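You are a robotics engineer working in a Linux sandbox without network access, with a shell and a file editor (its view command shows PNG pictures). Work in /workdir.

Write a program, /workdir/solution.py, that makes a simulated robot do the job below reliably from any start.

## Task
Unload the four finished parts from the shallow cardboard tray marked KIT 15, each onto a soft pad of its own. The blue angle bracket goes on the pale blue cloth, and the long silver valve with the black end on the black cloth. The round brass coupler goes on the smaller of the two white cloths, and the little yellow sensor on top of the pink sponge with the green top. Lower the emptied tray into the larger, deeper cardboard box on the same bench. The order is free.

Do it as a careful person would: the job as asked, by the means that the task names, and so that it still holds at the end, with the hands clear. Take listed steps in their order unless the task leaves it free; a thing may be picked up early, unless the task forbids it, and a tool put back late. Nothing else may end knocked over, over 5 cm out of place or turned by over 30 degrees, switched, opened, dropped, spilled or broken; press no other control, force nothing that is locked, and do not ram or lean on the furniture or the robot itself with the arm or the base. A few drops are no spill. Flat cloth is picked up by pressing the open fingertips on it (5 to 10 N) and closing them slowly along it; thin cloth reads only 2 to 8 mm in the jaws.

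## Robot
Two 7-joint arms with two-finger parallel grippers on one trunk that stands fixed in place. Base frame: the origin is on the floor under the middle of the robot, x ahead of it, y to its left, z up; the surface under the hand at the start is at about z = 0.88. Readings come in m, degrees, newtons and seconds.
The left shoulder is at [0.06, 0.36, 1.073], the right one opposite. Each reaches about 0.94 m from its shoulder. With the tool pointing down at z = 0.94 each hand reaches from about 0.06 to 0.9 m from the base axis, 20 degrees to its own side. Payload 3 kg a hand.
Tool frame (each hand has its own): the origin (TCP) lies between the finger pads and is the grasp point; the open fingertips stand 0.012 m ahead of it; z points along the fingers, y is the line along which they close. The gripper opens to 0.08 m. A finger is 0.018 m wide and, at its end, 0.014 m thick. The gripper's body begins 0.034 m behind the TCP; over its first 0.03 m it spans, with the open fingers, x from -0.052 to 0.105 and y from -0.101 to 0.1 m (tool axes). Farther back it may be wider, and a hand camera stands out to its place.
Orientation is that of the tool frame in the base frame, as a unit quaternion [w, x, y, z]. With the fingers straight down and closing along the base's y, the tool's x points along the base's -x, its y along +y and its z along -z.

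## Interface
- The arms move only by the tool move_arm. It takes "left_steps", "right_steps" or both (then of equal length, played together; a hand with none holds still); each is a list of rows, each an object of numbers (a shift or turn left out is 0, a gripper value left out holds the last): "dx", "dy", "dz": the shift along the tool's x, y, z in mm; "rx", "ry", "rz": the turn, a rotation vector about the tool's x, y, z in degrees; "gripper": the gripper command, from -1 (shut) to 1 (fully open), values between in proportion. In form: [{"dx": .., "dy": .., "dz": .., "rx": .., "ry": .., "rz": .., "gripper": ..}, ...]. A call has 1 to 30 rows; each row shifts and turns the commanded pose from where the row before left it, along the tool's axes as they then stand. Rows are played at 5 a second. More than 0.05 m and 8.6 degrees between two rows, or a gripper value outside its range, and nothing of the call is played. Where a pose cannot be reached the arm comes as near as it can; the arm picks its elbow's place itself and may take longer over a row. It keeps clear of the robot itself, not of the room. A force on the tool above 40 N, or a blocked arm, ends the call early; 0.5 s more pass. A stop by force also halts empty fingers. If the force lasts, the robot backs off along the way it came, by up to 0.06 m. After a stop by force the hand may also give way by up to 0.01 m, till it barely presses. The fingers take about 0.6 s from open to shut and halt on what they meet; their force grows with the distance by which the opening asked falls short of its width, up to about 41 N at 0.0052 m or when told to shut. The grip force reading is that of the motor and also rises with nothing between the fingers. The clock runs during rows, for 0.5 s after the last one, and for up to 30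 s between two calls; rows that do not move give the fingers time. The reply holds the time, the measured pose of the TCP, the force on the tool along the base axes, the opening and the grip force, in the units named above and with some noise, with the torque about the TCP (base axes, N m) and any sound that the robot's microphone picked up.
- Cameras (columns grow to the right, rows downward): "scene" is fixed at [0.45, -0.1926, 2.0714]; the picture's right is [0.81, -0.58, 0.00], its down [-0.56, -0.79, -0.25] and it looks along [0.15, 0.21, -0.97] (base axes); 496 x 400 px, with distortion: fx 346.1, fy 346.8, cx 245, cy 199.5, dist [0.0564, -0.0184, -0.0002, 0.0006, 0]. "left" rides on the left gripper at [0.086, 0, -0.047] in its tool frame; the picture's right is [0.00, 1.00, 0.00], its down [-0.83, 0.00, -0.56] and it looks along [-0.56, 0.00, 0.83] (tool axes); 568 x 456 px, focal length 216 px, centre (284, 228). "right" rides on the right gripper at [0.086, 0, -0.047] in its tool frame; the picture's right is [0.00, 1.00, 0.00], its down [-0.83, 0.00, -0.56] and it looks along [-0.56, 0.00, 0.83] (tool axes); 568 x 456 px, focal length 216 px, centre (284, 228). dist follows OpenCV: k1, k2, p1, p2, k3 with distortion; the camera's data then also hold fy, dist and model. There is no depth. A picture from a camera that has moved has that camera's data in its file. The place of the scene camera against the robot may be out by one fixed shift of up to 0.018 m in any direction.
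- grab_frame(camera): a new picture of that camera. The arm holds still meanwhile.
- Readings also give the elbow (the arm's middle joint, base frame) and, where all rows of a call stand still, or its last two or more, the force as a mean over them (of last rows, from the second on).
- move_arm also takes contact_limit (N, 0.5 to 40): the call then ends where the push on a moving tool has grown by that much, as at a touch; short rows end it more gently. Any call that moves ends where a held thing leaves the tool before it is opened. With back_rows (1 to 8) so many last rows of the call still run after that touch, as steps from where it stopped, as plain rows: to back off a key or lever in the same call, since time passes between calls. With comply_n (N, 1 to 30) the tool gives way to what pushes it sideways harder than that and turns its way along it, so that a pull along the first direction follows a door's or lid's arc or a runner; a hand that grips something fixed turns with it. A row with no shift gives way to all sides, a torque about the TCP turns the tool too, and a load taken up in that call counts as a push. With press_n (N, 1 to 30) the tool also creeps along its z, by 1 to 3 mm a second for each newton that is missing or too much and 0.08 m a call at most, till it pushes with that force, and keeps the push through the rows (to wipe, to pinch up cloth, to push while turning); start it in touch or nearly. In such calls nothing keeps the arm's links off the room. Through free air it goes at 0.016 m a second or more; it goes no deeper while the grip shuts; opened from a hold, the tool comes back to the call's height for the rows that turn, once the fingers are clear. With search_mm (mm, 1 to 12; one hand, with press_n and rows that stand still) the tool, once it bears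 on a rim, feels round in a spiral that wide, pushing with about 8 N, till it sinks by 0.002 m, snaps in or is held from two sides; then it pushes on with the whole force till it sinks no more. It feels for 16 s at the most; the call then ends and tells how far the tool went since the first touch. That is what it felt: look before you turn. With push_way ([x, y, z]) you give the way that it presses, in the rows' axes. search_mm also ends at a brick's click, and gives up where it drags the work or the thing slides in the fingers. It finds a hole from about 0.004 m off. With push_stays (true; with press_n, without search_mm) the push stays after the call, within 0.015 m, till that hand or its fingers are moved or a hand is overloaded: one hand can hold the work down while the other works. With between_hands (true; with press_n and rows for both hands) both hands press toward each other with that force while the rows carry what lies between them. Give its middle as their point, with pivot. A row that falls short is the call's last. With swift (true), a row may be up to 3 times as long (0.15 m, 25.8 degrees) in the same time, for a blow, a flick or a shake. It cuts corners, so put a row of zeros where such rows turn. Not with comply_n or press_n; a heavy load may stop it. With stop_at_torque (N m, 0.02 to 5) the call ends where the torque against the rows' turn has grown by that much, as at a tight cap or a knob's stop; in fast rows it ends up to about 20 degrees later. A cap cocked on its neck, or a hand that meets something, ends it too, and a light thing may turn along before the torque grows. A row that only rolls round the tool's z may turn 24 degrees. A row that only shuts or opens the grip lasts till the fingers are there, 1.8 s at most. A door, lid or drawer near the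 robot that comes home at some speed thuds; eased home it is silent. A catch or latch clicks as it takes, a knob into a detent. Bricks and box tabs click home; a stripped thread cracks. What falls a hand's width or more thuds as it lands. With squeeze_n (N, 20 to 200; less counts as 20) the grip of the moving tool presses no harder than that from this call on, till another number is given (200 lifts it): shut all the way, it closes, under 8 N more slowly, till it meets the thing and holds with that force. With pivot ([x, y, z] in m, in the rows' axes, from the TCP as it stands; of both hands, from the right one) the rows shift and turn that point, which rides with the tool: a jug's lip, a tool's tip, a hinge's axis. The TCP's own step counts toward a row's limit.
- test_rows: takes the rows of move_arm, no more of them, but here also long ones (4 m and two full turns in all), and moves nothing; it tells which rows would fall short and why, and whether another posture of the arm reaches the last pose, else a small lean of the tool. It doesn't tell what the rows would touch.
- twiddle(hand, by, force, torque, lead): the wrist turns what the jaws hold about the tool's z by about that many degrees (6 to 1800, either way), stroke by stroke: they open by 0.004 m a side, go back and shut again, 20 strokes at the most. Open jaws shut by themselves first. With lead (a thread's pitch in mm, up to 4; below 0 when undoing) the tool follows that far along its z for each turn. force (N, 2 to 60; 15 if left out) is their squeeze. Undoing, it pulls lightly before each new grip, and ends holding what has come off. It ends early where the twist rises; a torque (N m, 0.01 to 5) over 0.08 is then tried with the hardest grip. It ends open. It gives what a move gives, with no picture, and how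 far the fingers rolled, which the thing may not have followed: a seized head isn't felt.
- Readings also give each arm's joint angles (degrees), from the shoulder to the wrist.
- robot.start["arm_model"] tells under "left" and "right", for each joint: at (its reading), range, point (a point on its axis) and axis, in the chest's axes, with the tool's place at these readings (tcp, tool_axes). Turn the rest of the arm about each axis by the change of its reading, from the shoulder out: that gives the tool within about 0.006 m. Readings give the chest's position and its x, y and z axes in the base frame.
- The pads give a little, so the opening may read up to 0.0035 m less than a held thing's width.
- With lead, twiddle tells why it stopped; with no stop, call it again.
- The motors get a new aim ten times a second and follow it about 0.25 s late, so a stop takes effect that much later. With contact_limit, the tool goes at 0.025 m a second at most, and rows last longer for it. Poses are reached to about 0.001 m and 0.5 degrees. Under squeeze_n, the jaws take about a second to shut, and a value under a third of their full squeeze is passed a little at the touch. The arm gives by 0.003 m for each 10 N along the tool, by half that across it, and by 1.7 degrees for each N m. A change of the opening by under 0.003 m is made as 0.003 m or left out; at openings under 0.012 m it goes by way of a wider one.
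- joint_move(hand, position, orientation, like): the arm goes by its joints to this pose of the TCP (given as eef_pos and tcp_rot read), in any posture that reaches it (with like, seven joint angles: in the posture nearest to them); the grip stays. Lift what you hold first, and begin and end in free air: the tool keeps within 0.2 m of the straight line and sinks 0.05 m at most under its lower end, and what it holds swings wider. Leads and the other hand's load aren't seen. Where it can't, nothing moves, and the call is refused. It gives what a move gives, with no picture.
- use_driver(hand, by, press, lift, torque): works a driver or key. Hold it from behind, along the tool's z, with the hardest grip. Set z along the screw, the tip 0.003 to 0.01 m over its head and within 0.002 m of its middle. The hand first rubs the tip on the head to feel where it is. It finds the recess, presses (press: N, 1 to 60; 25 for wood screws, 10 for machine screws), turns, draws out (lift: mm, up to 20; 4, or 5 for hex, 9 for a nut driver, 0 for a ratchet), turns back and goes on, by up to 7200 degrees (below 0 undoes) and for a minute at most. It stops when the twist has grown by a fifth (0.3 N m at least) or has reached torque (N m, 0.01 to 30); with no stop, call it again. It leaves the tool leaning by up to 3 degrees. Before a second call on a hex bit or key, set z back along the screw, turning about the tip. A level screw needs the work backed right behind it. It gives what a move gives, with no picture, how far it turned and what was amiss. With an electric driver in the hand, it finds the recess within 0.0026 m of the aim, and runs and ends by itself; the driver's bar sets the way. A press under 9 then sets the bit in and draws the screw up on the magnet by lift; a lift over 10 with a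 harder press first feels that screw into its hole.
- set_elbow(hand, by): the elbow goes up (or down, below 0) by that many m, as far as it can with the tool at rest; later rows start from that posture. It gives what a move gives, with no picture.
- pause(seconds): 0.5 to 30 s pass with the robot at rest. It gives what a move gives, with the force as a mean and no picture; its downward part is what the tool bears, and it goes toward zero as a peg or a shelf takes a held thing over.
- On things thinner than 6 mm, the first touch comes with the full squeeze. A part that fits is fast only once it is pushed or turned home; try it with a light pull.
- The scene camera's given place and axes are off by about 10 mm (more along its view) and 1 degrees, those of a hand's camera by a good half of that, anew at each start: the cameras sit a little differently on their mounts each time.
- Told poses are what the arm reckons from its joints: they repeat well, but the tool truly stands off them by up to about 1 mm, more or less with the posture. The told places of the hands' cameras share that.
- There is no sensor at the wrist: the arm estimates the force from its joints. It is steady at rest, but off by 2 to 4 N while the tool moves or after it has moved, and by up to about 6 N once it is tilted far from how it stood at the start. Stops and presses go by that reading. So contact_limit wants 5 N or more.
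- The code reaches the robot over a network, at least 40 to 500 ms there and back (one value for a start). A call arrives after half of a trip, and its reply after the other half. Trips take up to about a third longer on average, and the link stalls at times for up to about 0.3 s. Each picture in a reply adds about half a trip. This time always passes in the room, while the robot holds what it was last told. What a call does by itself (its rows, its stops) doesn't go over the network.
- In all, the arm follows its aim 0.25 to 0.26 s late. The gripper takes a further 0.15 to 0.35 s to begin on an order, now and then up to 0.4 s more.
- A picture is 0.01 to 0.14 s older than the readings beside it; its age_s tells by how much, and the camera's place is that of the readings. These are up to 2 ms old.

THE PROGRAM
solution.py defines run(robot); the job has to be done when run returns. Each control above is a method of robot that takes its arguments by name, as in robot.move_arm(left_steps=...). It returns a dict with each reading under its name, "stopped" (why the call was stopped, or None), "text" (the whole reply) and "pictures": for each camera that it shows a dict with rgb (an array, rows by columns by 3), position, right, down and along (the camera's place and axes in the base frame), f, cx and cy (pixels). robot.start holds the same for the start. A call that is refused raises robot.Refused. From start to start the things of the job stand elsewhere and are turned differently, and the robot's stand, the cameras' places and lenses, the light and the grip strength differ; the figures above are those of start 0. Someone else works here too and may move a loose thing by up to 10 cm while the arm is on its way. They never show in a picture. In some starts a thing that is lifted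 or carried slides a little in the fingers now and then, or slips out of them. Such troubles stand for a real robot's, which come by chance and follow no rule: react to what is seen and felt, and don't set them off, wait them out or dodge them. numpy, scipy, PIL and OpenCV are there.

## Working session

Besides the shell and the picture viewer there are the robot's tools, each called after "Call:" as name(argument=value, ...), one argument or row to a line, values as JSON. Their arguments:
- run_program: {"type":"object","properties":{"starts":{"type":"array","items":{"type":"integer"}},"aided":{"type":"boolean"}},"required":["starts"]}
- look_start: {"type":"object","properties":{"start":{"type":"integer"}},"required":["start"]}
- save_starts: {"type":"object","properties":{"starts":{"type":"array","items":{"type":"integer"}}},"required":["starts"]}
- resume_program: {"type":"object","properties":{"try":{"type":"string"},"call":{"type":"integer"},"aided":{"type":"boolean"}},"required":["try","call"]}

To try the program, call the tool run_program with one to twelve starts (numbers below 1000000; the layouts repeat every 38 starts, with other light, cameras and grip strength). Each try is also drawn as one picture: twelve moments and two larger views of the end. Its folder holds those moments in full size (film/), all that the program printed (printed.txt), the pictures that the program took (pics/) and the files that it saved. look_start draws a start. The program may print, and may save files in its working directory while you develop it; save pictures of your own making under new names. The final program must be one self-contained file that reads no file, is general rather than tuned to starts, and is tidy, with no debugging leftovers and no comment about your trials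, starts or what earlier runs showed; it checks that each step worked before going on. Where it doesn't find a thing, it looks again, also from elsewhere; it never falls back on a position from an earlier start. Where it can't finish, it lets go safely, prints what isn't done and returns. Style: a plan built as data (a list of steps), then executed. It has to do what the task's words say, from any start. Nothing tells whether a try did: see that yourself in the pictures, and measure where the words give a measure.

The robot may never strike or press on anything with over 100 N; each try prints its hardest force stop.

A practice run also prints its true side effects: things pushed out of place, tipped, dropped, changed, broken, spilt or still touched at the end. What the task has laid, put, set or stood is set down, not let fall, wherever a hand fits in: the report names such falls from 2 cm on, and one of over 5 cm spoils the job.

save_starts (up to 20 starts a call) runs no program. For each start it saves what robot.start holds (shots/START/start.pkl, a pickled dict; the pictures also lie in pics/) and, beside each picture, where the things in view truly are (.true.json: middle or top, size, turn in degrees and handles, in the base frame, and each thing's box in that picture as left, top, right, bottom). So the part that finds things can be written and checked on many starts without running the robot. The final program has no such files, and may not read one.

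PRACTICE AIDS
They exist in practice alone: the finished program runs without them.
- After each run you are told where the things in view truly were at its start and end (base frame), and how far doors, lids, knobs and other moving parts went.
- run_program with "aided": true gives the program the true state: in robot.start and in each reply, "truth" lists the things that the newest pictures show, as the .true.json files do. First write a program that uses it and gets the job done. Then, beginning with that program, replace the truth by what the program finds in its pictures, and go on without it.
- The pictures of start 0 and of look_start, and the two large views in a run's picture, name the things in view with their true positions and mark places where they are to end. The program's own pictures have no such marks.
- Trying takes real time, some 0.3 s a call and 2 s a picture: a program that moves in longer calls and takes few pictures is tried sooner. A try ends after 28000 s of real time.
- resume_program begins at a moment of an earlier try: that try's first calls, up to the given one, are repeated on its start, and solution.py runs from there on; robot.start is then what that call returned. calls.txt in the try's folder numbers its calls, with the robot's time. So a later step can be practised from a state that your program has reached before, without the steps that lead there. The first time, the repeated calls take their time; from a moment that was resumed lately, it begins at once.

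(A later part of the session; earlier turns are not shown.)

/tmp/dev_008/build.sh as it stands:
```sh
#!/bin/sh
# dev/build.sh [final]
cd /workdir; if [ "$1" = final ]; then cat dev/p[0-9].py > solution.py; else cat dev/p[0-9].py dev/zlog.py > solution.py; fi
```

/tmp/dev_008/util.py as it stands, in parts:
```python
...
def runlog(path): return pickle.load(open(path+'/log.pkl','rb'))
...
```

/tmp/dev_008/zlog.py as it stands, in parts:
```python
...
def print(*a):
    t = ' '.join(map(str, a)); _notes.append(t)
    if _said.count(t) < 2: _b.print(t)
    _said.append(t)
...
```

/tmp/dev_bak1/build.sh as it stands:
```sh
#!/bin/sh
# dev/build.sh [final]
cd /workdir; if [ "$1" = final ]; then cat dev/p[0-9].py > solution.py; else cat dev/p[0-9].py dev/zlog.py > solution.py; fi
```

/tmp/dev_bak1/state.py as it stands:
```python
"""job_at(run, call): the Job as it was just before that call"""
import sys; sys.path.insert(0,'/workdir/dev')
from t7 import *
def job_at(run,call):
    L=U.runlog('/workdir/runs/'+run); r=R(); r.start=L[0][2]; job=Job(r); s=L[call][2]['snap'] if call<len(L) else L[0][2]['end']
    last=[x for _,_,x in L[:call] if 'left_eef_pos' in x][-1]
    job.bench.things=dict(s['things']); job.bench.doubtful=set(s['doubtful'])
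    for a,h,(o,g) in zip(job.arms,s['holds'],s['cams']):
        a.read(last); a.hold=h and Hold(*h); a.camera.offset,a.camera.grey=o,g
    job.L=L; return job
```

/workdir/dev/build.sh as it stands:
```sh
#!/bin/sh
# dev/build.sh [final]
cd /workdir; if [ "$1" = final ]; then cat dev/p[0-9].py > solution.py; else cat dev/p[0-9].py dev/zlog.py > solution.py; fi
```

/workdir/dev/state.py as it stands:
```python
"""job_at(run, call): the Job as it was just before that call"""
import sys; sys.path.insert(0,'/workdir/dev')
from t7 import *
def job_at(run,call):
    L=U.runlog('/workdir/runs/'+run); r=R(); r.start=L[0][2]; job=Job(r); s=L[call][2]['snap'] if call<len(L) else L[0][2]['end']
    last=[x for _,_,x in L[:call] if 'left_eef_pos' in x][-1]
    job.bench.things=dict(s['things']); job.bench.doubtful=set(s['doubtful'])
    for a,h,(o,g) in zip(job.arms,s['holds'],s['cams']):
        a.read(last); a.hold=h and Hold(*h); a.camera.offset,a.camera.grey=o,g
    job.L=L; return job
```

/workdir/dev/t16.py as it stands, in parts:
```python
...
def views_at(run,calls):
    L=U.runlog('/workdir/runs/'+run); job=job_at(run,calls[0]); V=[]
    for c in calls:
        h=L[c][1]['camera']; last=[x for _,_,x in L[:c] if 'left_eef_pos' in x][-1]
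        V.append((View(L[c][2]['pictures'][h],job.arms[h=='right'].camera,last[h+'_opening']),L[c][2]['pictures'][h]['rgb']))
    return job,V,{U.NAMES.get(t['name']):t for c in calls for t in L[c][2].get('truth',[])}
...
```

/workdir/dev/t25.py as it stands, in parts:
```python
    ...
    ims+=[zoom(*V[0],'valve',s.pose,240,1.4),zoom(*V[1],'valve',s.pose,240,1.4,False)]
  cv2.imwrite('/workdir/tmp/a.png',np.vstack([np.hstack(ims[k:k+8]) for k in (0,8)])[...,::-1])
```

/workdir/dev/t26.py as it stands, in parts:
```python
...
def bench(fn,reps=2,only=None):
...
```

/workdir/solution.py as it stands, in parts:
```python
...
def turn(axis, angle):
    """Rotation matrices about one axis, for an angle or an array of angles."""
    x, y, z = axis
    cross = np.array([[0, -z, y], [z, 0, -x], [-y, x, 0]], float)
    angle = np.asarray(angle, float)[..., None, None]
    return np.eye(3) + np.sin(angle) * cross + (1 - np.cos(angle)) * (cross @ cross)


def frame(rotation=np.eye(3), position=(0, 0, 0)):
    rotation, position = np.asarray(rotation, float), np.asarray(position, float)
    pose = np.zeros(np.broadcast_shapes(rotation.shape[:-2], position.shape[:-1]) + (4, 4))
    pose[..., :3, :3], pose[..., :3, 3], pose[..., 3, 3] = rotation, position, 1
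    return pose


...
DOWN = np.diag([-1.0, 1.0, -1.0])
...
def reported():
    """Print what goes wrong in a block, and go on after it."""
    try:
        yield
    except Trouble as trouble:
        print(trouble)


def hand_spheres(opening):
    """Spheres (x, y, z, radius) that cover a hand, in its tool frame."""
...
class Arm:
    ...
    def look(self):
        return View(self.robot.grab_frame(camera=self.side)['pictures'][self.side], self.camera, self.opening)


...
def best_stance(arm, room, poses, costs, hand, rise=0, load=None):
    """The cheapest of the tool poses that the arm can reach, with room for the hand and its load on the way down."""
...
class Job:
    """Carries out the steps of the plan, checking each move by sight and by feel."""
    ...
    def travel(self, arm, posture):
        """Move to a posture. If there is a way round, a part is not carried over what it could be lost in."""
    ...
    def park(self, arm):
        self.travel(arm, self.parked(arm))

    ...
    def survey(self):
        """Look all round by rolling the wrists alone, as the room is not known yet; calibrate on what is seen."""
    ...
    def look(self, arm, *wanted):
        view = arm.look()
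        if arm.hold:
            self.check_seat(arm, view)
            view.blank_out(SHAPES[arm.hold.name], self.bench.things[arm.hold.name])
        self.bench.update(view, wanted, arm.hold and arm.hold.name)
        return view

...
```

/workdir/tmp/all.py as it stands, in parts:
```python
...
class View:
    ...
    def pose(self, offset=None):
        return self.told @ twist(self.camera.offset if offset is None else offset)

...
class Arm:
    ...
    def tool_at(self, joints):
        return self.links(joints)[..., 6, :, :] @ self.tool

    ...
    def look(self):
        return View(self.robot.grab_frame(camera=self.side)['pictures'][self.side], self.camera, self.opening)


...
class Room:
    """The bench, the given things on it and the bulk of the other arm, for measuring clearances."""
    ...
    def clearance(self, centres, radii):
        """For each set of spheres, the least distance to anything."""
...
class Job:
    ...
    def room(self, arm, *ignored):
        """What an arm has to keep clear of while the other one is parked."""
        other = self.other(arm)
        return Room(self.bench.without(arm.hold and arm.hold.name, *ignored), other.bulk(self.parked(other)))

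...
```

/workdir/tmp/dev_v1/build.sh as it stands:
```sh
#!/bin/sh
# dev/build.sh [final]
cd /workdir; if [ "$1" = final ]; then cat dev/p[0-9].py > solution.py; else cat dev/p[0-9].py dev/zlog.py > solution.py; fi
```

Call:
run_program(
  starts=[15,19,21,59],
  aided=true,
)

```text
start 15: the program ran to its end; ended at 337 s after 161 calls; force stops 0; side effects: sensor tipped; picture: runs/021_start15/film.png
truly, at the start (base frame, m): angle bracket middle [0.713, -0.1, 0.906], turned 90.0 degrees; test square middle [0.45, -0.11, 0.88], its own corners [[0.343, 0.003, 0.88], [0.337, -0.217, 0.88], [0.557, -0.223, 0.88], [0.563, -0.003, 0.88]], 100% lying open; solenoid valve middle [0.791, 0.015, 0.904], turned 90.0 degrees; test square middle [0.45, 0.16, 0.88], its own corners [[0.35, 0.28, 0.88], [0.33, 0.06, 0.88], [0.55, 0.04, 0.88], [0.57, 0.26, 0.88]], 100% lying open; air coupler middle [0.716, 0.01, 0.903], turned 90.0 degrees; shop rag middle [0.407, -0.368, 0.881], its own corners [[0.492, -0.444, 0.881], [0.483, -0.287, 0.881], [0.326, -0.293, 0.881], [0.335, -0.451, 0.881]], 100% lying open; proximity sensor middle [0.788, -0.095, 0.895], turned 90.0 degrees; scouring sponge middle [0.81, -0.289, 0.896]; kit box middle [0.75, -0.041, 0.902], turned 90.0 degrees; shipping box middle [0.792, 0.296, 0.925], turned -172.0 degrees; ink mixer speed dial middle [0.546, -0.465, 0.936], turned to -0.0 degrees (shut 0.0, open 60.0); mixer hood middle [0.66, -0.55, 1.083], turned to -0.0 degrees (shut 0.0, open 80.0); test square middle [0.45, 0.43, 0.88], its own corners [[0.335, 0.535, 0.88], [0.345, 0.315, 0.88], [0.565, 0.325, 0.88], [0.555, 0.545, 0.88]], 100% lying open; mixer turntable middle [0.69, -0.55, 0.992], turned to 0.0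 degrees (shut 0.0, open 360.0)
truly, at the end (base frame, m): angle bracket middle [0.45, -0.11, 0.91], turned -172.0 degrees; test square middle [0.45, -0.11, 0.88], its own corners [[0.343, 0.003, 0.88], [0.337, -0.217, 0.88], [0.557, -0.223, 0.88], [0.563, -0.003, 0.88]], 100% lying open; solenoid valve middle [0.454, 0.161, 0.9], turned 24.0 degrees; test square middle [0.45, 0.16, 0.88], its own corners [[0.35, 0.28, 0.88], [0.33, 0.06, 0.88], [0.55, 0.04, 0.88], [0.57, 0.26, 0.88]], 100% lying open; air coupler middle [0.404, -0.369, 0.9], turned 41.0 degrees; shop rag middle [0.407, -0.368, 0.881], its own corners [[0.492, -0.444, 0.881], [0.483, -0.287, 0.881], [0.326, -0.293, 0.881], [0.335, -0.451, 0.881]], 100% lying open; proximity sensor middle [0.81, -0.294, 0.925], turned 1.0 degrees; scouring sponge middle [0.81, -0.289, 0.896]; kit box middle [0.793, 0.307, 0.906], turned -172.0 degrees; shipping box middle [0.792, 0.296, 0.925], turned -172.0 degrees; mixer hood middle [0.66, -0.55, 1.083], turned to -0.0 degrees (shut 0.0, open 80.0); ink mixer speed dial middle [0.546, -0.465, 0.936], turned to -0.0 degrees (shut 0.0, open 60.0); test square middle [0.45, 0.43, 0.88], its own corners [[0.335, 0.535, 0.88], [0.345, 0.315, 0.88], [0.565, 0.325, 0.88], [0.555, 0.545, 0.88]], 100% lying open; ink mixer mix button middle [0.552, -0.635, 0.944], slid to -0.0 (shut 0.0, open 0.004); mixer turntable middle [0.69, -0.55, 0.992], turned to 0.0 degrees (shut 0.0, open 360.0); ink batch tub middle [0.452, -0.801, 0.936], turned -95.0 degrees
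truly, parts that move: ink mixer speed dial turns from 0 (shut) to 60 (open) degrees: -0 at the start, -0 to -0 on the way, -0 at the end; mixer hood turns from 0 (shut) to 80 (open) degrees: -0 at the start, -0 to -0 on the way, -0 at the end; mixer turntable turns from 0 (shut) to 360 (open) degrees: 0 at the start, 0 to 0 on the way, 0 at the end; ink mixer mix button slides from 0 (shut) to 4 (open) mm: -0 at the start, -0 to -0 on the way, -0 at the end
the bracket lies differently now
<dropped bracket on wall>
<dropped valve on wall>
<dropped sensor on sponge edge>
done: bracket to the blue cloth
done: valve to the black cloth
done: coupler to the small white cloth
done: sensor to the sponge
done: tray to the box
cpu 55.2

start 19: the program ran to its end; ended at 887 s after 306 calls; force stops 0; side effects: solenoid was dropped, not set down; picture: runs/021_start19/film.png
truly, at the start (base frame, m): angle bracket middle [0.593, 0.259, 0.906], turned -90.0 degrees; test square middle [0.9, 0.21, 0.88], its own corners [[1.007, 0.097, 0.88], [1.013, 0.317, 0.88], [0.793, 0.323, 0.88], [0.787, 0.103, 0.88]], 100% lying open; solenoid valve middle [0.515, 0.144, 0.904], turned -90.0 degrees; test square middle [0.9, -0.06, 0.88], its own corners [[1.0, -0.18, 0.88], [1.02, 0.04, 0.88], [0.8, 0.06, 0.88], [0.78, -0.16, 0.88]], 100% lying open; air coupler middle [0.59, 0.149, 0.903], turned -90.0 degrees; shop rag middle [0.943, 0.468, 0.881], its own corners [[0.858, 0.544, 0.881], [0.867, 0.387, 0.881], [1.024, 0.393, 0.881], [1.015, 0.551, 0.881]], 100% lying open; proximity sensor middle [0.518, 0.254, 0.895], turned -90.0 degrees; scouring sponge middle [0.419, 0.485, 0.896]; kit box middle [0.556, 0.2, 0.902], turned -90.0 degrees; shipping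 box middle [0.586, -0.224, 0.925], turned 110.0 degrees; mixer hood middle [0.69, 0.65, 1.083], turned to -0.0 degrees (shut 0.0, open 80.0); mixer turntable middle [0.66, 0.65, 0.992], turned to 0.0 degrees (shut 0.0, open 360.0); ink tub middle [0.455, -0.082, 1.636], turned 115.0 degrees; ink tub middle [0.455, 0.057, 1.636], turned 91.0 degrees
truly, at the end (base frame, m): angle bracket middle [0.899, 0.21, 0.905], turned -17.0 degrees; test square middle [0.9, 0.21, 0.88], its own corners [[1.007, 0.097, 0.88], [1.013, 0.317, 0.88], [0.793, 0.323, 0.88], [0.787, 0.103, 0.88]], 100% lying open; solenoid valve middle [0.438, -0.003, 0.895], turned -94.0 degrees; test square middle [0.9, -0.06, 0.88], its own corners [[1.0, -0.18, 0.88], [1.02, 0.04, 0.88], [0.8, 0.06, 0.88], [0.78, -0.16, 0.88]], 100% lying open; air coupler middle [0.93, 0.455, 0.901], turned 32.0 degrees; shop rag middle [0.943, 0.468, 0.881], its own corners [[0.858, 0.544, 0.881], [0.867, 0.387, 0.881], [1.024, 0.393, 0.881], [1.015, 0.551, 0.881]], 100% lying open; proximity sensor middle [0.418, 0.483, 0.923], turned -151.0 degrees; scouring sponge middle [0.419, 0.485, 0.896]; kit box middle [0.591, -0.236, 0.906], turned -69.0 degrees; shipping box middle [0.586, -0.224, 0.925], turned 110.0 degrees; mixer hood middle [0.69, 0.65, 1.083], turned to -0.0 degrees (shut 0.0, open 80.0); mixer turntable middle [0.66, 0.65, 0.992], turned to 0.0 degrees (shut 0.0, open 360.0)
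truly, parts that move: mixer hood turns from 0 (shut) to 80 (open) degrees: -0 at the start, -0 to -0 on the way, -0 at the end; mixer turntable turns from 0 (shut) to 360 (open) degrees: 0 at the start, 0 to 0 on the way, 0 at the end; ink mixer speed dial turns from 0 (shut) to 60 (open) degrees: -0 at the start, -0 to -0 on the way, -0 at the end
<dropped bracket on wall>
<dropped valve on wall>
the sensor slipped out of the fingers
<dropped sensor on wall>
the sensor was not found
the sensor slipped out of the fingers
there is no way to carry the valve to the black cloth
there is no way to carry the valve to the black cloth
done: bracket to the blue cloth
NOT done: valve to the black cloth
done: coupler to the small white cloth
done: sensor to the sponge
done: tray to the box
cpu 386.3

start 21: the program ran to its end; ended at 678 s after 273 calls; force stops 0; side effects: none; picture: runs/021_start21/film.png
truly, at the start (base frame, m): angle bracket middle [0.678, 0.209, 0.906], turned -90.0 degrees; test square middle [0.9, 0.16, 0.88], its own corners [[1.007, 0.046, 0.88], [1.013, 0.266, 0.88], [0.793, 0.273, 0.88], [0.787, 0.053, 0.88]], 100% lying open; solenoid valve middle [0.6, 0.094, 0.904], turned -90.0 degrees; test square middle [0.9, -0.11, 0.88], its own corners [[0.999, -0.23, 0.88], [1.02, -0.011, 0.88], [0.8, 0.009, 0.88], [0.78, -0.21, 0.88]], 100% lying open; air coupler middle [0.675, 0.099, 0.903], turned -90.0 degrees; shop rag middle [0.943, 0.418, 0.881], its own corners [[0.858, 0.494, 0.881], [0.867, 0.337, 0.881], [1.024, 0.343, 0.881], [1.015, 0.5, 0.881]], 100% lying open; proximity sensor middle [0.603, 0.204, 0.895], turned -90.0 degrees; scouring sponge middle [0.445, 0.268, 0.896]; kit box middle [0.641, 0.15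, 0.902], turned -90.0 degrees; shipping box middle [0.531, -0.191, 0.925], turned -170.0 degrees; mixer hood middle [0.69, 0.6, 1.083], turned to -0.0 degrees (shut 0.0, open 80.0); mixer turntable middle [0.66, 0.6, 0.992], turned to 0.0 degrees (shut 0.0, open 360.0); ink mixer speed dial middle [0.804, 0.515, 0.936], turned to -0.0 degrees (shut 0.0, open 60.0); ink tub middle [0.455, 0.007, 1.636], turned 91.0 degrees
truly, at the end (base frame, m): angle bracket middle [0.902, 0.16, 0.903], turned 73.0 degrees; test square middle [0.9, 0.16, 0.88], its own corners [[1.007, 0.046, 0.88], [1.013, 0.266, 0.88], [0.793, 0.273, 0.88], [0.787, 0.053, 0.88]], 100% lying open; solenoid valve middle [0.88, -0.112, 0.9], turned 9.0 degrees; test square middle [0.9, -0.11, 0.88], its own corners [[1.0, -0.23, 0.88], [1.02, -0.011, 0.88], [0.8, 0.009, 0.88], [0.78, -0.21, 0.88]], 100% lying open; air coupler middle [0.933, 0.409, 0.9], turned 118.0 degrees; shop rag middle [0.943, 0.418, 0.881], its own corners [[0.858, 0.494, 0.881], [0.867, 0.337, 0.881], [1.024, 0.343, 0.881], [1.015, 0.5, 0.881]], 100% lying open; proximity sensor middle [0.447, 0.264, 0.923], turned -31.0 degrees; scouring sponge middle [0.445, 0.268, 0.896]; kit box middle [0.528, -0.182, 0.906], turned 10.0 degrees; shipping box middle [0.531, -0.191, 0.925], turned -170.0 degrees; mixer hood middle [0.69, 0.6, 1.083], turned to -0.0 degrees (shut 0.0, open 80.0); mixer turntable middle [0.66, 0.6, 0.992], turned to 0.0 degrees (shut 0.0, open 360.0)
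truly, parts that move: mixer hood turns from 0 (shut) to 80 (open) degrees: -0 at the start, -0 to -0 on the way, -0 at the end; mixer turntable turns from 0 (shut) to 360 (open) degrees: 0 at the start, 0 to 0 on the way, 0 at the end; ink mixer speed dial turns from 0 (shut) to 60 (open) degrees: -0 at the start, -0 to -0 on the way, -0 at the end; ink mixer mix button slides from 0 (shut) to 4 (open) mm: -0 at the start, -0 to -0 on the way, -0 at the end
<dropped coupler on wall>
<dropped sensor on wall>
<dropped tray on box>
done: bracket to the blue cloth
done: valve to the black cloth
done: coupler to the small white cloth
done: sensor to the sponge
done: tray to the box
cpu 221.9

start 59: the program ran to its end; ended at 407 s after 227 calls; force stops 1, the hardest at 56 N; side effects: none; picture: runs/021_start59/film.png
truly, at the start (base frame, m): angle bracket middle [0.678, 0.209, 0.906], turned -90.0 degrees; test square middle [0.9, 0.16, 0.88], its own corners [[1.007, 0.047, 0.88], [1.013, 0.267, 0.88], [0.793, 0.273, 0.88], [0.787, 0.053, 0.88]], 100% lying open; solenoid valve middle [0.6, 0.094, 0.904], turned -90.0 degrees; test square middle [0.9, -0.11, 0.88], its own corners [[1.0, -0.23, 0.88], [1.02, -0.01, 0.88], [0.8, 0.01, 0.88], [0.78, -0.21, 0.88]], 100% lying open; air coupler middle [0.675, 0.099, 0.903], turned -90.0 degrees; shop rag middle [0.943, 0.418, 0.881], its own corners [[0.858, 0.494, 0.881], [0.867, 0.337, 0.881], [1.024, 0.343, 0.881], [1.015, 0.501, 0.881]], 100% lying open; proximity sensor middle [0.603, 0.204, 0.895], turned -90.0 degrees; scouring sponge middle [0.445, 0.268, 0.896]; kit box middle [0.641, 0.15, 0.902], turned -90.0 degrees; shipping box middle [0.531, -0.191, 0.925], turned -170.0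 degrees; mixer hood middle [0.69, 0.6, 1.083], turned to -0.0 degrees (shut 0.0, open 80.0); mixer turntable middle [0.66, 0.6, 0.992], turned to 0.0 degrees (shut 0.0, open 360.0); ink tub middle [0.455, -0.132, 1.636], turned 115.0 degrees; ink tub middle [0.455, 0.007, 1.636], turned 91.0 degrees; ink mixer speed dial middle [0.804, 0.515, 0.936], turned to -0.0 degrees (shut 0.0, open 60.0)
truly, at the end (base frame, m): angle bracket middle [0.902, 0.16, 0.903], turned 74.0 degrees; test square middle [0.9, 0.16, 0.88], its own corners [[1.007, 0.047, 0.88], [1.013, 0.267, 0.88], [0.793, 0.273, 0.88], [0.787, 0.053, 0.88]], 100% lying open; solenoid valve middle [0.877, -0.11, 0.9], turned 9.0 degrees; test square middle [0.9, -0.11, 0.88], its own corners [[0.999, -0.23, 0.88], [1.02, -0.01, 0.88], [0.8, 0.01, 0.88], [0.78, -0.209, 0.88]], 100% lying open; air coupler middle [0.927, 0.404, 0.893], turned -59.0 degrees; shop rag middle [0.943, 0.418, 0.881], its own corners [[0.858, 0.494, 0.881], [0.867, 0.337, 0.881], [1.024, 0.343, 0.881], [1.015, 0.5, 0.881]], 100% lying open; proximity sensor middle [0.442, 0.267, 0.923], turned -120.0 degrees; scouring sponge middle [0.445, 0.268, 0.896]; kit box middle [0.533, -0.201, 0.906], turned -170.0 degrees; shipping box middle [0.531, -0.191, 0.925], turned -170.0 degrees; mixer hood middle [0.69, 0.6, 1.083], turned to -0.0 degrees (shut 0.0, open 80.0); mixer turntable middle [0.66, 0.6, 0.992], turned to 0.0 degrees (shut 0.0, open 360.0)
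truly, parts that move: mixer hood turns from 0 (shut) to 80 (open) degrees: -0 at the start, -0 to -0 on the way, -0 at the end; mixer turntable turns from 0 (shut) to 360 (open) degrees: 0 at the start, 0 to 0 on the way, 0 at the end; ink mixer speed dial turns from 0 (shut) to 60 (open) degrees: -0 at the start, -0 to -0 on the way, -0 at the end
the right arm did not arrive: stopped (right hand): the force on the tool passed its limit at 56 N (the readings are from after the stop); the commanded pose is now the measured one
the valve lies differently now
the valve slipped out of the fingers
the valve slipped out of the fingers
<dropped coupler on wall>
<dropped sensor on wall>
<dropped tray on box>
done: bracket to the blue cloth
done: valve to the black cloth
done: coupler to the small white cloth
done: sensor to the sponge
done: tray to the box
cpu 87.4
```

```bash
cd /workdir; timeout 100 python dev/tr.py 021_start59 0 75 | cut -c1-220
```

```text
1 m l 3 0.530 0.369 1.240 o79.9 survey 
2 pic l "
3 pic r "
4 m l 6 0.530 0.368 1.240 o79.9 " 
5 pic l "
6 pic r "
7 m l 8 0.530 0.369 1.240 o79.9 " 
      -> mixer(0.656,0.604)e6 small white cloth(0.947,0.422)e5 valve(0.618,0.096 tilted)e18
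8 j r 25 0.381 -0.154 1.271 o79.9 take_hold/park the force on the tool pas
      !! the right arm did not arrive: stopped (right hand): the force on the tool passed its limit at 56 N (the readings are from after the stop); the commanded pose is now the measured one
9 j r 29 0.520 -0.499 1.210 o79.9 " 
10 j l 31 0.705 0.209 0.985 o79.9 take_hold 
11 m l 32 0.704 0.209 0.985 o74.2 take_hold/set_fingers 
12 pic l take_hold
13 m l 35 0.701 0.210 0.974 o74.2 " 
14 m l 37 0.702 0.209 0.925 o74.2 " 
15 m l 39 0.702 0.209 0.926 o59.8 take_hold/set_fingers 
16 m l 40 0.702 0.210 0.985 o59.8  
17 j l 44 0.799 0.181 1.019 o59.8 _sab/try_landing 
18 j l 47 0.881 0.168 0.983 o59.8 " 
19 pic l "
      -> bracket(0.903,0.161)e2
20 m l 48 0.878 0.167 0.971 o59.8 _sab/try_landing/lower 
21 m l 50 0.878 0.166 0.935 o59.8 " 
22 m l 52 0.878 0.166 0.922 o59.8 " the force on the tool cha
23 p r 53 0.520 -0.499 1.210 o79.9 _sab/try_landing/lower/check_hold 
24 m l 54 0.878 0.166 0.922 o73.8 _sab/release/set_fingers 
25 m l 56 0.878 0.166 0.982 o73.8 _sab/release 
26 pic l 
27 j l 62 0.601 0.112 0.995 o73.8 ease/drag 
28 m l 64 0.601 0.112 0.994 o0.0 ease/drag/set_fingers 
29 m l 65 0.601 0.112 0.959 o0.0 ease/drag 
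30 m l 67 0.601 0.113 0.925 o0.0 " the force on the tool cha
31 m l 69 0.611 0.130 0.925 o0.0 " 
32 m l 70 0.611 0.130 0.983 o0.0 " 
33 j l 72 0.553 0.140 1.101 o0.0 ease/find/look_at 
34 m l 73 0.554 0.140 1.101 o79.9 ease/find/look_at/set_fingers 
35 pic l ease/find/look_at
      -> doubt=
36 j l 81 0.440 0.500 1.210 o79.9 take_hold/park 
37 j r 85 0.609 0.113 0.970 o79.9 take_hold 
38 m r 86 0.609 0.114 0.969 o54.0 take_hold/set_fingers 
39 pic r take_hold
      -> valve(0.609,0.111)e1
      !! the valve lies differently now
40 m r 91 0.609 0.114 0.970 o43.9 take_hold/set_fingers 
41 pic r take_hold
42 m r 94 0.608 0.113 0.957 o43.9 " 
43 m r 96 0.609 0.113 0.905 o43.9 " 
44 m r 98 0.609 0.113 0.905 o29.9 take_hold/set_fingers 
45 m r 100 0.609 0.113 0.965 o29.9  
46 j r 101 0.673 0.037 0.972 o29.9 _sab/try_landing 
47 j r 104 0.842 -0.071 0.960 o0.0 " the held thing left the t
48 p r 105 0.840 -0.067 0.961 o0.0 _sab/check_hold 
49 m r 106 0.840 -0.067 0.961 o43.9 _sab/check_hold/lose/release/set_fingers 
50 m r 108 0.840 -0.068 1.021 o43.9 _sab/check_hold/lose/release 
      !! the valve slipped out of the fingers
51 j r 112 0.747 -0.123 1.101 o43.9 find/look_at 
52 m r 113 0.747 -0.123 1.101 o79.9 find/look_at/set_fingers 
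53 pic r find/look_at
      -> large white cloth(0.900,-0.382)e2
54 j r 115 0.732 -0.068 1.102 o79.9 " 
55 pic r "
      -> valve(0.828,-0.059)e1 doubt=
56 j r 122 0.826 -0.058 0.962 o79.9 take_hold 
57 m r 123 0.826 -0.059 0.962 o51.8 take_hold/set_fingers 
58 pic r take_hold
59 m r 125 0.825 -0.060 0.953 o51.8 " 
60 m r 128 0.825 -0.059 0.901 o51.8 " 
61 m r 129 0.825 -0.059 0.901 o29.9 take_hold/set_fingers 
62 m r 131 0.825 -0.059 0.961 o0.0  the held thing left the t
63 p r 132 0.825 -0.059 0.961 o0.0 check_hold 
64 m r 134 0.825 -0.059 0.961 o51.5 check_hold/lose/release/set_fingers 
65 m r 135 0.825 -0.059 1.021 o51.5 check_hold/lose/release 
      !! the valve slipped out of the fingers
66 j r 138 0.772 -0.156 1.100 o51.5 find/look_at 
67 m r 139 0.772 -0.156 1.101 o79.6 find/look_at/set_fingers 
68 pic r find/look_at
69 j r 142 0.658 -0.060 1.167 o79.6 " 
70 pic r "
      -> valve(0.822,-0.055)e1 doubt=
71 j r 148 0.820 -0.055 0.962 o79.6 take_hold 
72 m r 150 0.820 -0.055 0.963 o51.5 take_hold/set_fingers 
73 pic r take_hold
74 m r 152 0.820 -0.056 0.952 o51.5 " 
75 m r 154 0.821 -0.056 0.901 o51.5 " 
```

View /workdir/runs/021_start59/film.png

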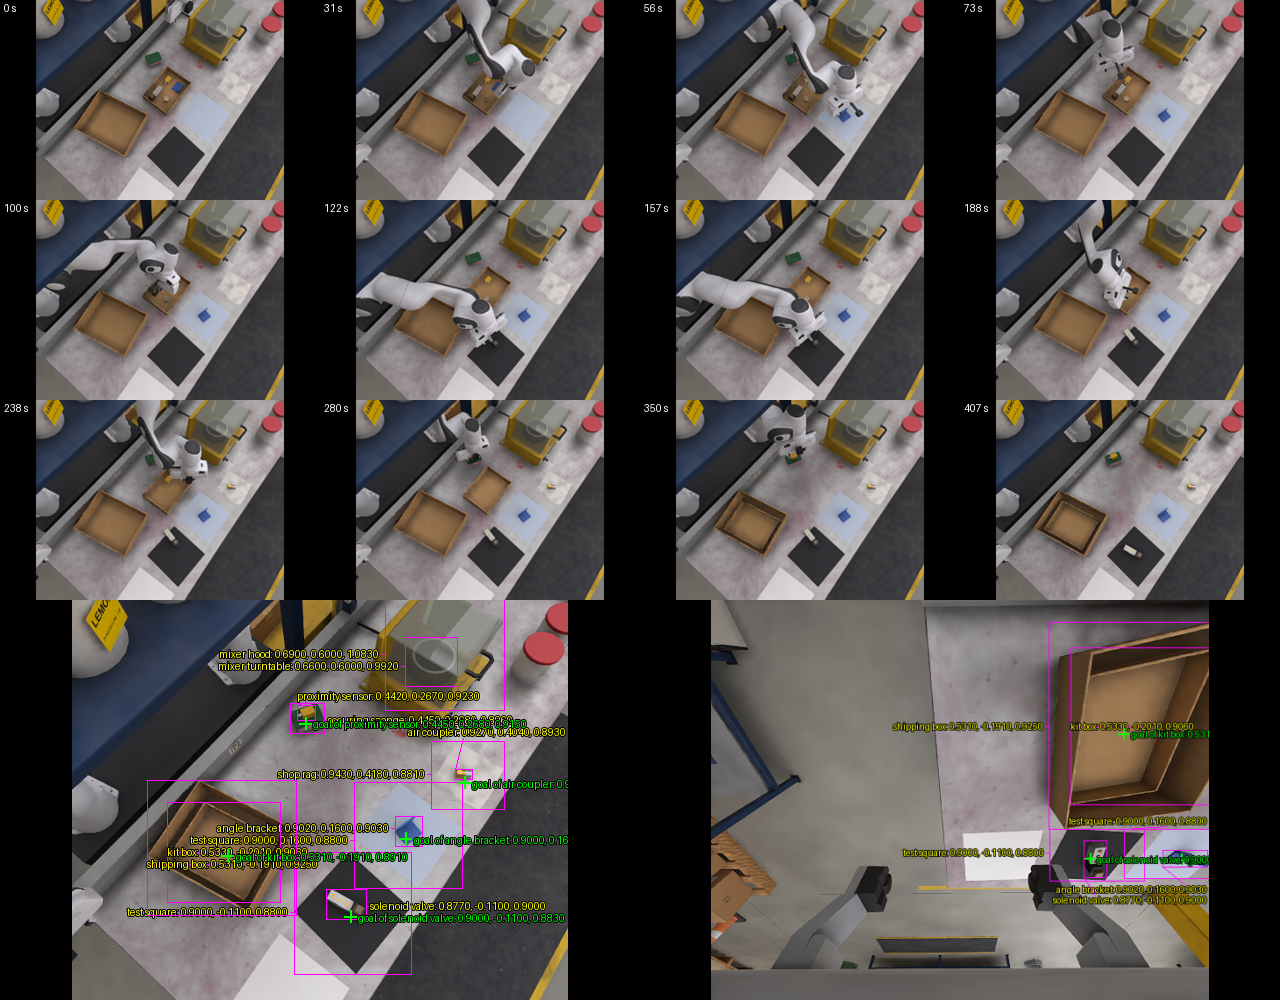

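```bash
cd /workdir; cat > tmp/x.py <<'EOF'
import sys; sys.path.insert(0,'/workdir/dev')
from state import *
L=U.runlog('/workdir/runs/021_start59')
for i in (0,1,4,7,8,9):
    n,k,r=L[i]; print(i,n,k if n=='joint_move' else '', r['time_s']); print('   ',{x:r[x] for x in r if x.startswith('right_')})
print(L[8][2]['text'])
job=job_at('021_start59',8); a=job.arms[1]; q1=np.radians(L[8][1]['like']); room=Room(job.bench.things)
for q in np.linspace(a.joints,q1,8):
    bulk=a.bulk(q)[:len(a.radii)]; c=np.array([room.clearance(bulk[k][None],a.radii[k]) for k in range(len(bulk))]); k=c.argmin()
    print(np.degrees(q).round(),a.tool_at(q)[:3,3],'clear',c.min().round(3),k,bulk[k], 'top',(bulk[:,2]+a.radii).max().round(3))
print(job.bench.things['mixer'])
EOF
OMP_NUM_THREADS=1 timeout 100 python tmp/x.py
```

```text
0 start  0.0
    {'right_eef_pos': [0.3192, -0.1052, 1.2748], 'right_tcp_rot': [0.0, 0.0, 1.0, 0.0], 'right_wrist_force': [0.0, 0.0, 0.0], 'right_torque': [0.0, 0.0, 0.0], 'right_opening': 0.0799, 'right_gripper_force': 0.1, 'right_joint angles': [36.0, -33.5, 5.8, 120.8, 3.2, 92.6, 41.0], 'right_elbow': [-0.031, -0.416, 1.3819]}
1 move_arm  2.8
    {'right_eef_pos': [0.3194, -0.1052, 1.2748], 'right_tcp_rot': [0.001, 0.767, -0.642, 0.0], 'right_wrist_force': [2.2, -0.9, 0.9], 'right_torque': [0.19, 0.15, -0.09], 'right_opening': 0.0799, 'right_gripper_force': 0.0, 'right_joint angles': [58.5, -33.8, -9.5, 120.6, -5.3, 93.0, -49.9], 'right_elbow': [0.0151, -0.4591, 1.3811]}
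4 move_arm  5.8
    {'right_eef_pos': [0.3195, -0.1057, 1.2744], 'right_tcp_rot': [-0.001, 0.767, 0.642, -0.001], 'right_wrist_force': [2.8, -2.5, -0.8], 'right_torque': [0.39, 0.25, 0.04], 'right_opening': 0.0799, 'right_gripper_force': 0.1, 'right_joint angles': [-11.1, -44.6, 34.1, 119.3, 23.5, 99.3, 118.7], 'right_elbow': [-0.101, -0.2812, 1.346]}
7 move_arm  8.5
    {'right_eef_pos': [0.319, -0.1052, 1.2751], 'right_tcp_rot': [0.0, -0.003, 1.0, -0.003], 'right_wrist_force': [0.4, 1.0, -0.1], 'right_torque': [-0.05, -0.01, -0.01], 'right_opening': 0.0799, 'right_gripper_force': 0.1, 'right_joint angles': [12.5, -36.7, 21.4, 120.2, 12.3, 94.5, 30.6], 'right_elbow': [-0.0709, -0.358, 1.3721]}
8 joint_move {'hand': 'right', 'position': [0.52, -0.49999999999999994, 1.2099999999999997], 'orientation': [2.868853795615472e-17, 4.6812046419053956e-17, 1.0, 2.094326654909263e-17], 'like': [-16.895872708723857, -14.56313141743915, 0.0, 114.13402975832354, -0.006809753045327563, 80.42856211421119, -16.889874066464742]} 24.9
    {'right_eef_pos': [0.3812, -0.1541, 1.2708], 'right_tcp_rot': [-0.002, -0.002, 1.0, 0.005], 'right_wrist_force': [-0.5, -0.5, 1.6], 'right_torque': [0.21, -0.16, -0.02], 'right_opening': 0.0799, 'right_gripper_force': 0.1, 'right_joint angles': [6.5, -32.6, 18.0, 119.0, 10.2, 92.2, 22.0], 'right_elbow': [-0.0459, -0.3471, 1.3819]}
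9 joint_move {'hand': 'right', 'position': [0.52, -0.49999999999999994, 1.2099999999999997], 'orientation': [2.868853795615472e-17, 4.6812046419053956e-17, 1.0, 2.094326654909263e-17], 'like': [-16.895872708723857, -14.56313141743915, 0.0, 114.13402975832354, -0.006809753045327563, 80.42856211421119, -16.889874066464742]} 29.1
    {'right_eef_pos': [0.5199, -0.4987, 1.2101], 'right_tcp_rot': [0.0, 0.002, 1.0, 0.0], 'right_wrist_force': [1.7, 0.6, 0.2], 'right_torque': [0.19, 0.17, -0.04], 'right_opening': 0.0799, 'right_gripper_force': 0.0, 'right_joint angles': [-17.4, -14.7, 0.5, 114.2, 0.1, 80.4, -16.7], 'right_elbow': [0.0601, -0.3589, 1.4001]}
time_s: 24.9
left_eef_pos: [0.5297, 0.3688, 1.2406]
left_tcp_rot: [0.001, 0.003, 1.0, 0.002]
left_wrist_force: [1.4, 1.3, -1.1]
left_torque: [-0.15, 0.21, 0.13]
left_opening: 0.0799
left_gripper_force: 0.1
left_joint angles: [0.5, -16.1, -1.3, 111.2, -0.5, 84.8, -1.0]
left_elbow: [0.052, 0.362, 1.399]
right_eef_pos: [0.3812, -0.1541, 1.2708]
right_tcp_rot: [-0.002, -0.002, 1.0, 0.005]
right_wrist_force: [-0.5, -0.5, 1.6]
right_torque: [0.21, -0.16, -0.02]
right_opening: 0.0799
right_gripper_force: 0.1
right_joint angles: [6.5, -32.6, 18.0, 119.0, 10.2, 92.2, 22.0]
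right_elbow: [-0.0459, -0.3471, 1.3819]
chest position: [-0.0001, -0.0001, 1.0729]
chest axes: [[1.0, 0.0, 0.0001], [0.0, 1.0, -0.0001], [-0.0001, 0.0001, 1.0]]
stops so far: 1, the hardest at 56 N
stopped (right hand): the force on the tool passed its limit at 56 N (the readings are from after the stop); the commanded pose is now the measured one
[ 12. -37.  21. 120.  12.  94.  31.] [ 0.319 -0.105  1.275] clear 0.002 18 [ 0.318 -0.104  1.52 ] top 1.568
[  8. -34.  18. 119.  11.  92.  24.] [ 0.369 -0.143  1.273] clear 0.004 18 [ 0.368 -0.146  1.518] top 1.566
[  4. -30.  15. 118.   9.  90.  17.] [ 0.414 -0.189  1.268] clear 0.009 18 [ 0.413 -0.194  1.513] top 1.561
[ -0. -27.  12. 118.   7.  88.  10.] [ 0.452 -0.241  1.261] clear 0.016 18 [ 0.451 -0.248  1.506] top 1.554
[ -4. -24.   9. 117.   5.  86.   3.] [ 0.483 -0.3    1.251] clear 0.026 18 [ 0.481 -0.307  1.496] top 1.544
[ -8. -21.   6. 116.   4.  84.  -3.] [ 0.505 -0.363  1.239] clear 0.038 18 [ 0.503 -0.369  1.484] top 1.532
[-13. -18.   3. 115.   2.  82. -10.] [ 0.518 -0.431  1.225] clear 0.052 18 [ 0.516 -0.434  1.47 ] top 1.518
[-17. -15.   0. 114.  -0.  80. -17.] [ 0.52 -0.5   1.21] clear 0.032 14 [ 0.429 -0.495  1.417] top 1.503
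[[-1.    -0.     0.     0.656]
 [ 0.    -1.     0.     0.604]
 [ 0.     0.     1.     0.88 ]
 [ 0.     0.     0.     1.   ]]
```

```bash
cd /workdir; sh dev/build.sh; cat >> solution.py <<'EOF'

def _run(robot):
    job = Job(robot); job.survey()
    for arm in job.arms: job.park(arm)
    for arm, places in zip(job.arms, ([(0.58, 0.55, 1.25), (0.6, 0.2, 1.38), (0.6, 0.15, 1.15)], [(0.58, -0.5, 1.35), (0.6, -0.2, 1.25), (0.6, -0.1, 1.4)])):
        for p in places:
            poses = [frame(DOWN @ turn(Y, np.radians(a)), p) for a in (-65, -55, -45)]
            st = best_stance(arm, job.room(arm), poses, [0, 3, 6], hand_spheres(0.08) + (0, 0, 0, 0.03))
            print(arm.side, p, bool(st))
            if st:
                with reported(): job.travel(arm, st.above); arm.look()
        job.park(arm)
EOF
```

```text
(no output)
```

Call:
run_program(
  starts=[0],
  aided=true,
)

```text
start 0: the program ran to its end; ended at 60 s after 25 calls; force stops 0; side effects: none; picture: runs/022_start0/film.png
truly, at the start (base frame, m): angle bracket middle [0.663, -0.037, 0.906], turned 90.0 degrees; test square middle [0.4, -0.06, 0.88], its own corners [[0.293, 0.053, 0.88], [0.287, -0.166, 0.88], [0.507, -0.173, 0.88], [0.513, 0.047, 0.88]], 100% lying open; solenoid valve middle [0.741, 0.078, 0.904], turned 90.0 degrees; test square middle [0.4, 0.21, 0.88], its own corners [[0.3, 0.33, 0.88], [0.28, 0.111, 0.88], [0.499, 0.091, 0.88], [0.519, 0.31, 0.88]], 100% lying open; air coupler middle [0.666, 0.073, 0.903], turned 90.0 degrees; shop rag middle [0.357, -0.318, 0.881], its own corners [[0.442, -0.394, 0.881], [0.433, -0.237, 0.881], [0.276, -0.243, 0.881], [0.285, -0.4, 0.881]], 100% lying open; proximity sensor middle [0.738, -0.032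, 0.895], turned 90.0 degrees; scouring sponge middle [0.854, -0.009, 0.896]; kit box middle [0.7, 0.022, 0.902], turned 90.0 degrees; shipping box middle [0.769, 0.451, 0.925], turned -61.0 degrees; mixer hood middle [0.61, -0.5, 1.083], turned to -0.0 degrees (shut 0.0, open 80.0); ink mixer speed dial middle [0.496, -0.415, 0.936], turned to -0.0 degrees (shut 0.0, open 60.0); mixer turntable middle [0.64, -0.5, 0.992], turned to 0.0 degrees (shut 0.0, open 360.0); test square middle [0.4, 0.48, 0.88], its own corners [[0.285, 0.585, 0.88], [0.295, 0.365, 0.88], [0.515, 0.375, 0.88], [0.505, 0.595, 0.88]], 100% lying open
truly, at the end (base frame, m): angle bracket middle [0.663, -0.037, 0.906], turned 90.0 degrees; test square middle [0.4, -0.06, 0.88], its own corners [[0.293, 0.053, 0.88], [0.287, -0.166, 0.88], [0.507, -0.173, 0.88], [0.513, 0.047, 0.88]], 100% lying open; solenoid valve middle [0.741, 0.078, 0.904], turned 90.0 degrees; test square middle [0.4, 0.21, 0.88], its own corners [[0.3, 0.33, 0.88], [0.28, 0.111, 0.88], [0.499, 0.091, 0.88], [0.519, 0.31, 0.88]], 100% lying open; air coupler middle [0.666, 0.073, 0.903], turned 90.0 degrees; shop rag middle [0.357, -0.318, 0.881], its own corners [[0.442, -0.394, 0.881], [0.433, -0.237, 0.881], [0.276, -0.243, 0.881], [0.285, -0.4, 0.881]], 100% lying open; proximity sensor middle [0.738, -0.032, 0.895], turned 90.0 degrees; scouring sponge middle [0.854, -0.009, 0.896]; kit box middle [0.7, 0.022, 0.902], turned 90.0 degrees; shipping box middle [0.769, 0.451, 0.925], turned -61.0 degrees; mixer hood middle [0.61, -0.5, 1.083], turned to -0.0 degrees (shut 0.0, open 80.0); ink mixer mix button middle [0.502, -0.585, 0.944], slid to -0.0 (shut 0.0, open 0.004); ink mixer speed dial middle [0.496, -0.415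, 0.936], turned to -0.0 degrees (shut 0.0, open 60.0); test square middle [0.4, 0.48, 0.88], its own corners [[0.285, 0.585, 0.88], [0.295, 0.365, 0.88], [0.515, 0.375, 0.88], [0.505, 0.595, 0.88]], 100% lying open; mixer turntable middle [0.64, -0.5, 0.992], turned to 0.0 degrees (shut 0.0, open 360.0); ink batch tub middle [0.402, -0.751, 0.936], turned -95.0 degrees
truly, parts that move: mixer hood turns from 0 (shut) to 80 (open) degrees: -0 at the start, -0 to -0 on the way, -0 at the end; ink mixer speed dial turns from 0 (shut) to 60 (open) degrees: -0 at the start, -0 to -0 on the way, -0 at the end; mixer turntable turns from 0 (shut) to 360 (open) degrees: 0 at the start, 0 to 0 on the way, 0 at the end; ink mixer mix button slides from 0 (shut) to 4 (open) mm: -0 at the start, -0 to -0 on the way, -0 at the end
left (0.58, 0.55, 1.25) True
left (0.6, 0.2, 1.38) True
left (0.6, 0.15, 1.15) True
right (0.58, -0.5, 1.35) True
right (0.6, -0.2, 1.25) True
right (0.6, -0.1, 1.4) True
cpu 16.5
```

```bash
cd /workdir; cat > tmp/x.py <<'EOF'
import sys; sys.path.insert(0,'/workdir/dev')
from t16 import *
L=U.runlog('/workdir/runs/022_start0'); calls=[i for i,(n,k,r) in enumerate(L) if i>7 and n=='grab_frame']; print(calls)
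job,V,T=views_at('022_start0',calls); M=frame(position=(0.64,-0.5,.88)); ims=[]
for (v,rgb),c in zip(V,calls):
    im=np.clip(255*(rgb[...,::-1]/255.)**.6,0,255).astype(np.uint8).copy(); print(c,v.pose()[:3,3])
    cv2.putText(im,str(c),(5,20),0,.7,(0,255,255),2); ims.append(im[:330])
cv2.imwrite('/workdir/tmp/a.png',np.vstack([np.hstack(ims[i:i+3]) for i in (0,3)]))
EOF
OMP_NUM_THREADS=1 timeout 100 python tmp/x.py
```

```text
[10, 13, 15, 17, 20, 22, 24]
10 [ 0.686 -0.001  1.15 ]
13 [0.501 0.553 1.196]
15 [0.52  0.202 1.327]
17 [0.521 0.152 1.096]
20 [ 0.488 -0.496  1.294]
22 [ 0.508 -0.195  1.195]
24 [ 0.507 -0.096  1.344]
```

View /workdir/tmp/a.png

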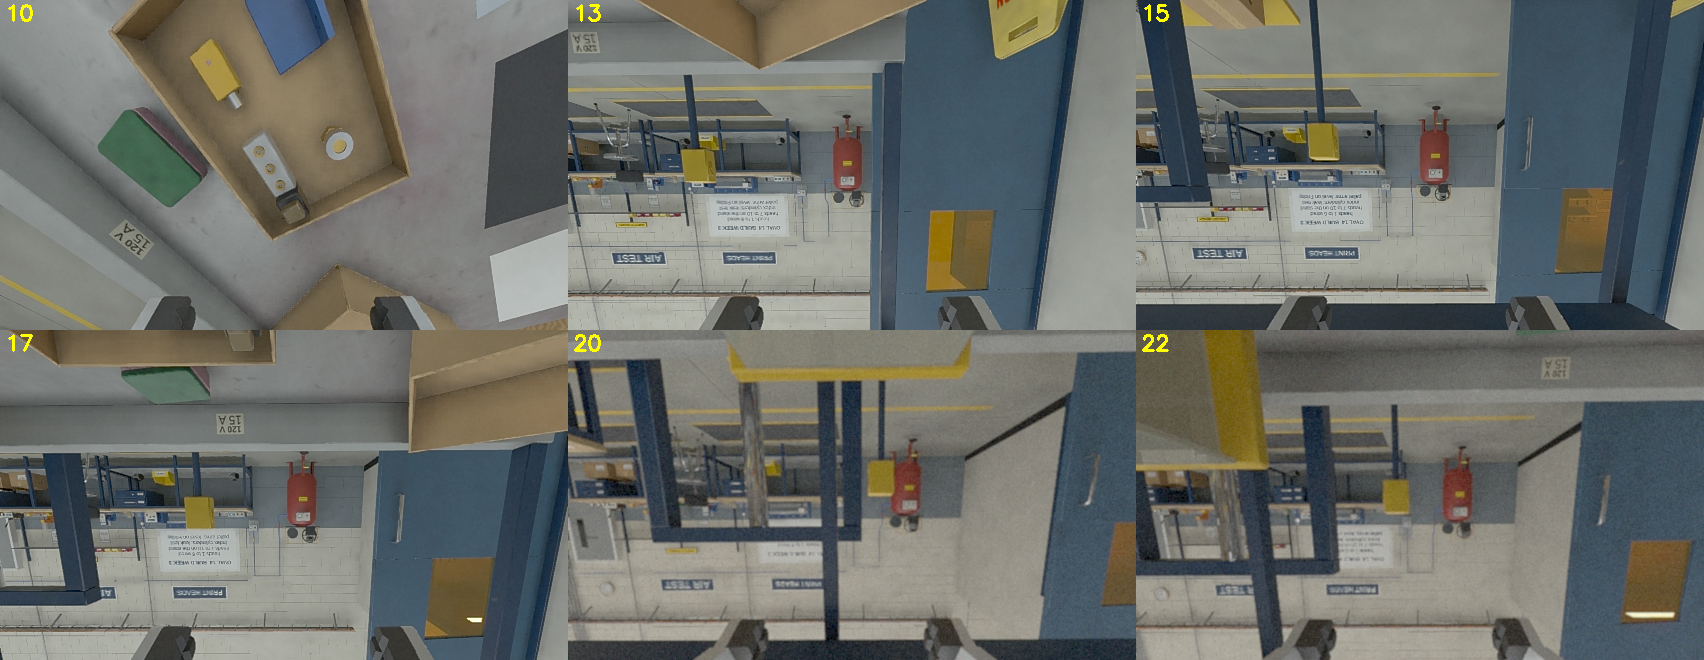

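```bash
cd /workdir; cat > tmp/x.py <<'EOF'
import sys; sys.path.insert(0,'/workdir/dev')
from t16 import *
calls=[13,15,17,20,22,24]
job,V,T=views_at('022_start0',calls); ims=[]
for (v,rgb),c in zip(V,calls):
    im=np.clip(255*(rgb[::-1,::-1,::-1]/255.)**.5,0,255).astype(np.uint8).copy()[:230]; im=cv2.resize(im,None,fx=1.5,fy=1.5,interpolation=cv2.INTER_CUBIC)
    cv2.putText(im,str(c),(5,20),0,.7,(0,255,255),2); ims.append(im)
cv2.imwrite('/workdir/tmp/a.png',np.vstack([np.hstack(ims[i:i+2]) for i in (0,2,4)]))
EOF
OMP_NUM_THREADS=1 timeout 100 python tmp/x.py
```

```text
(no output)
```

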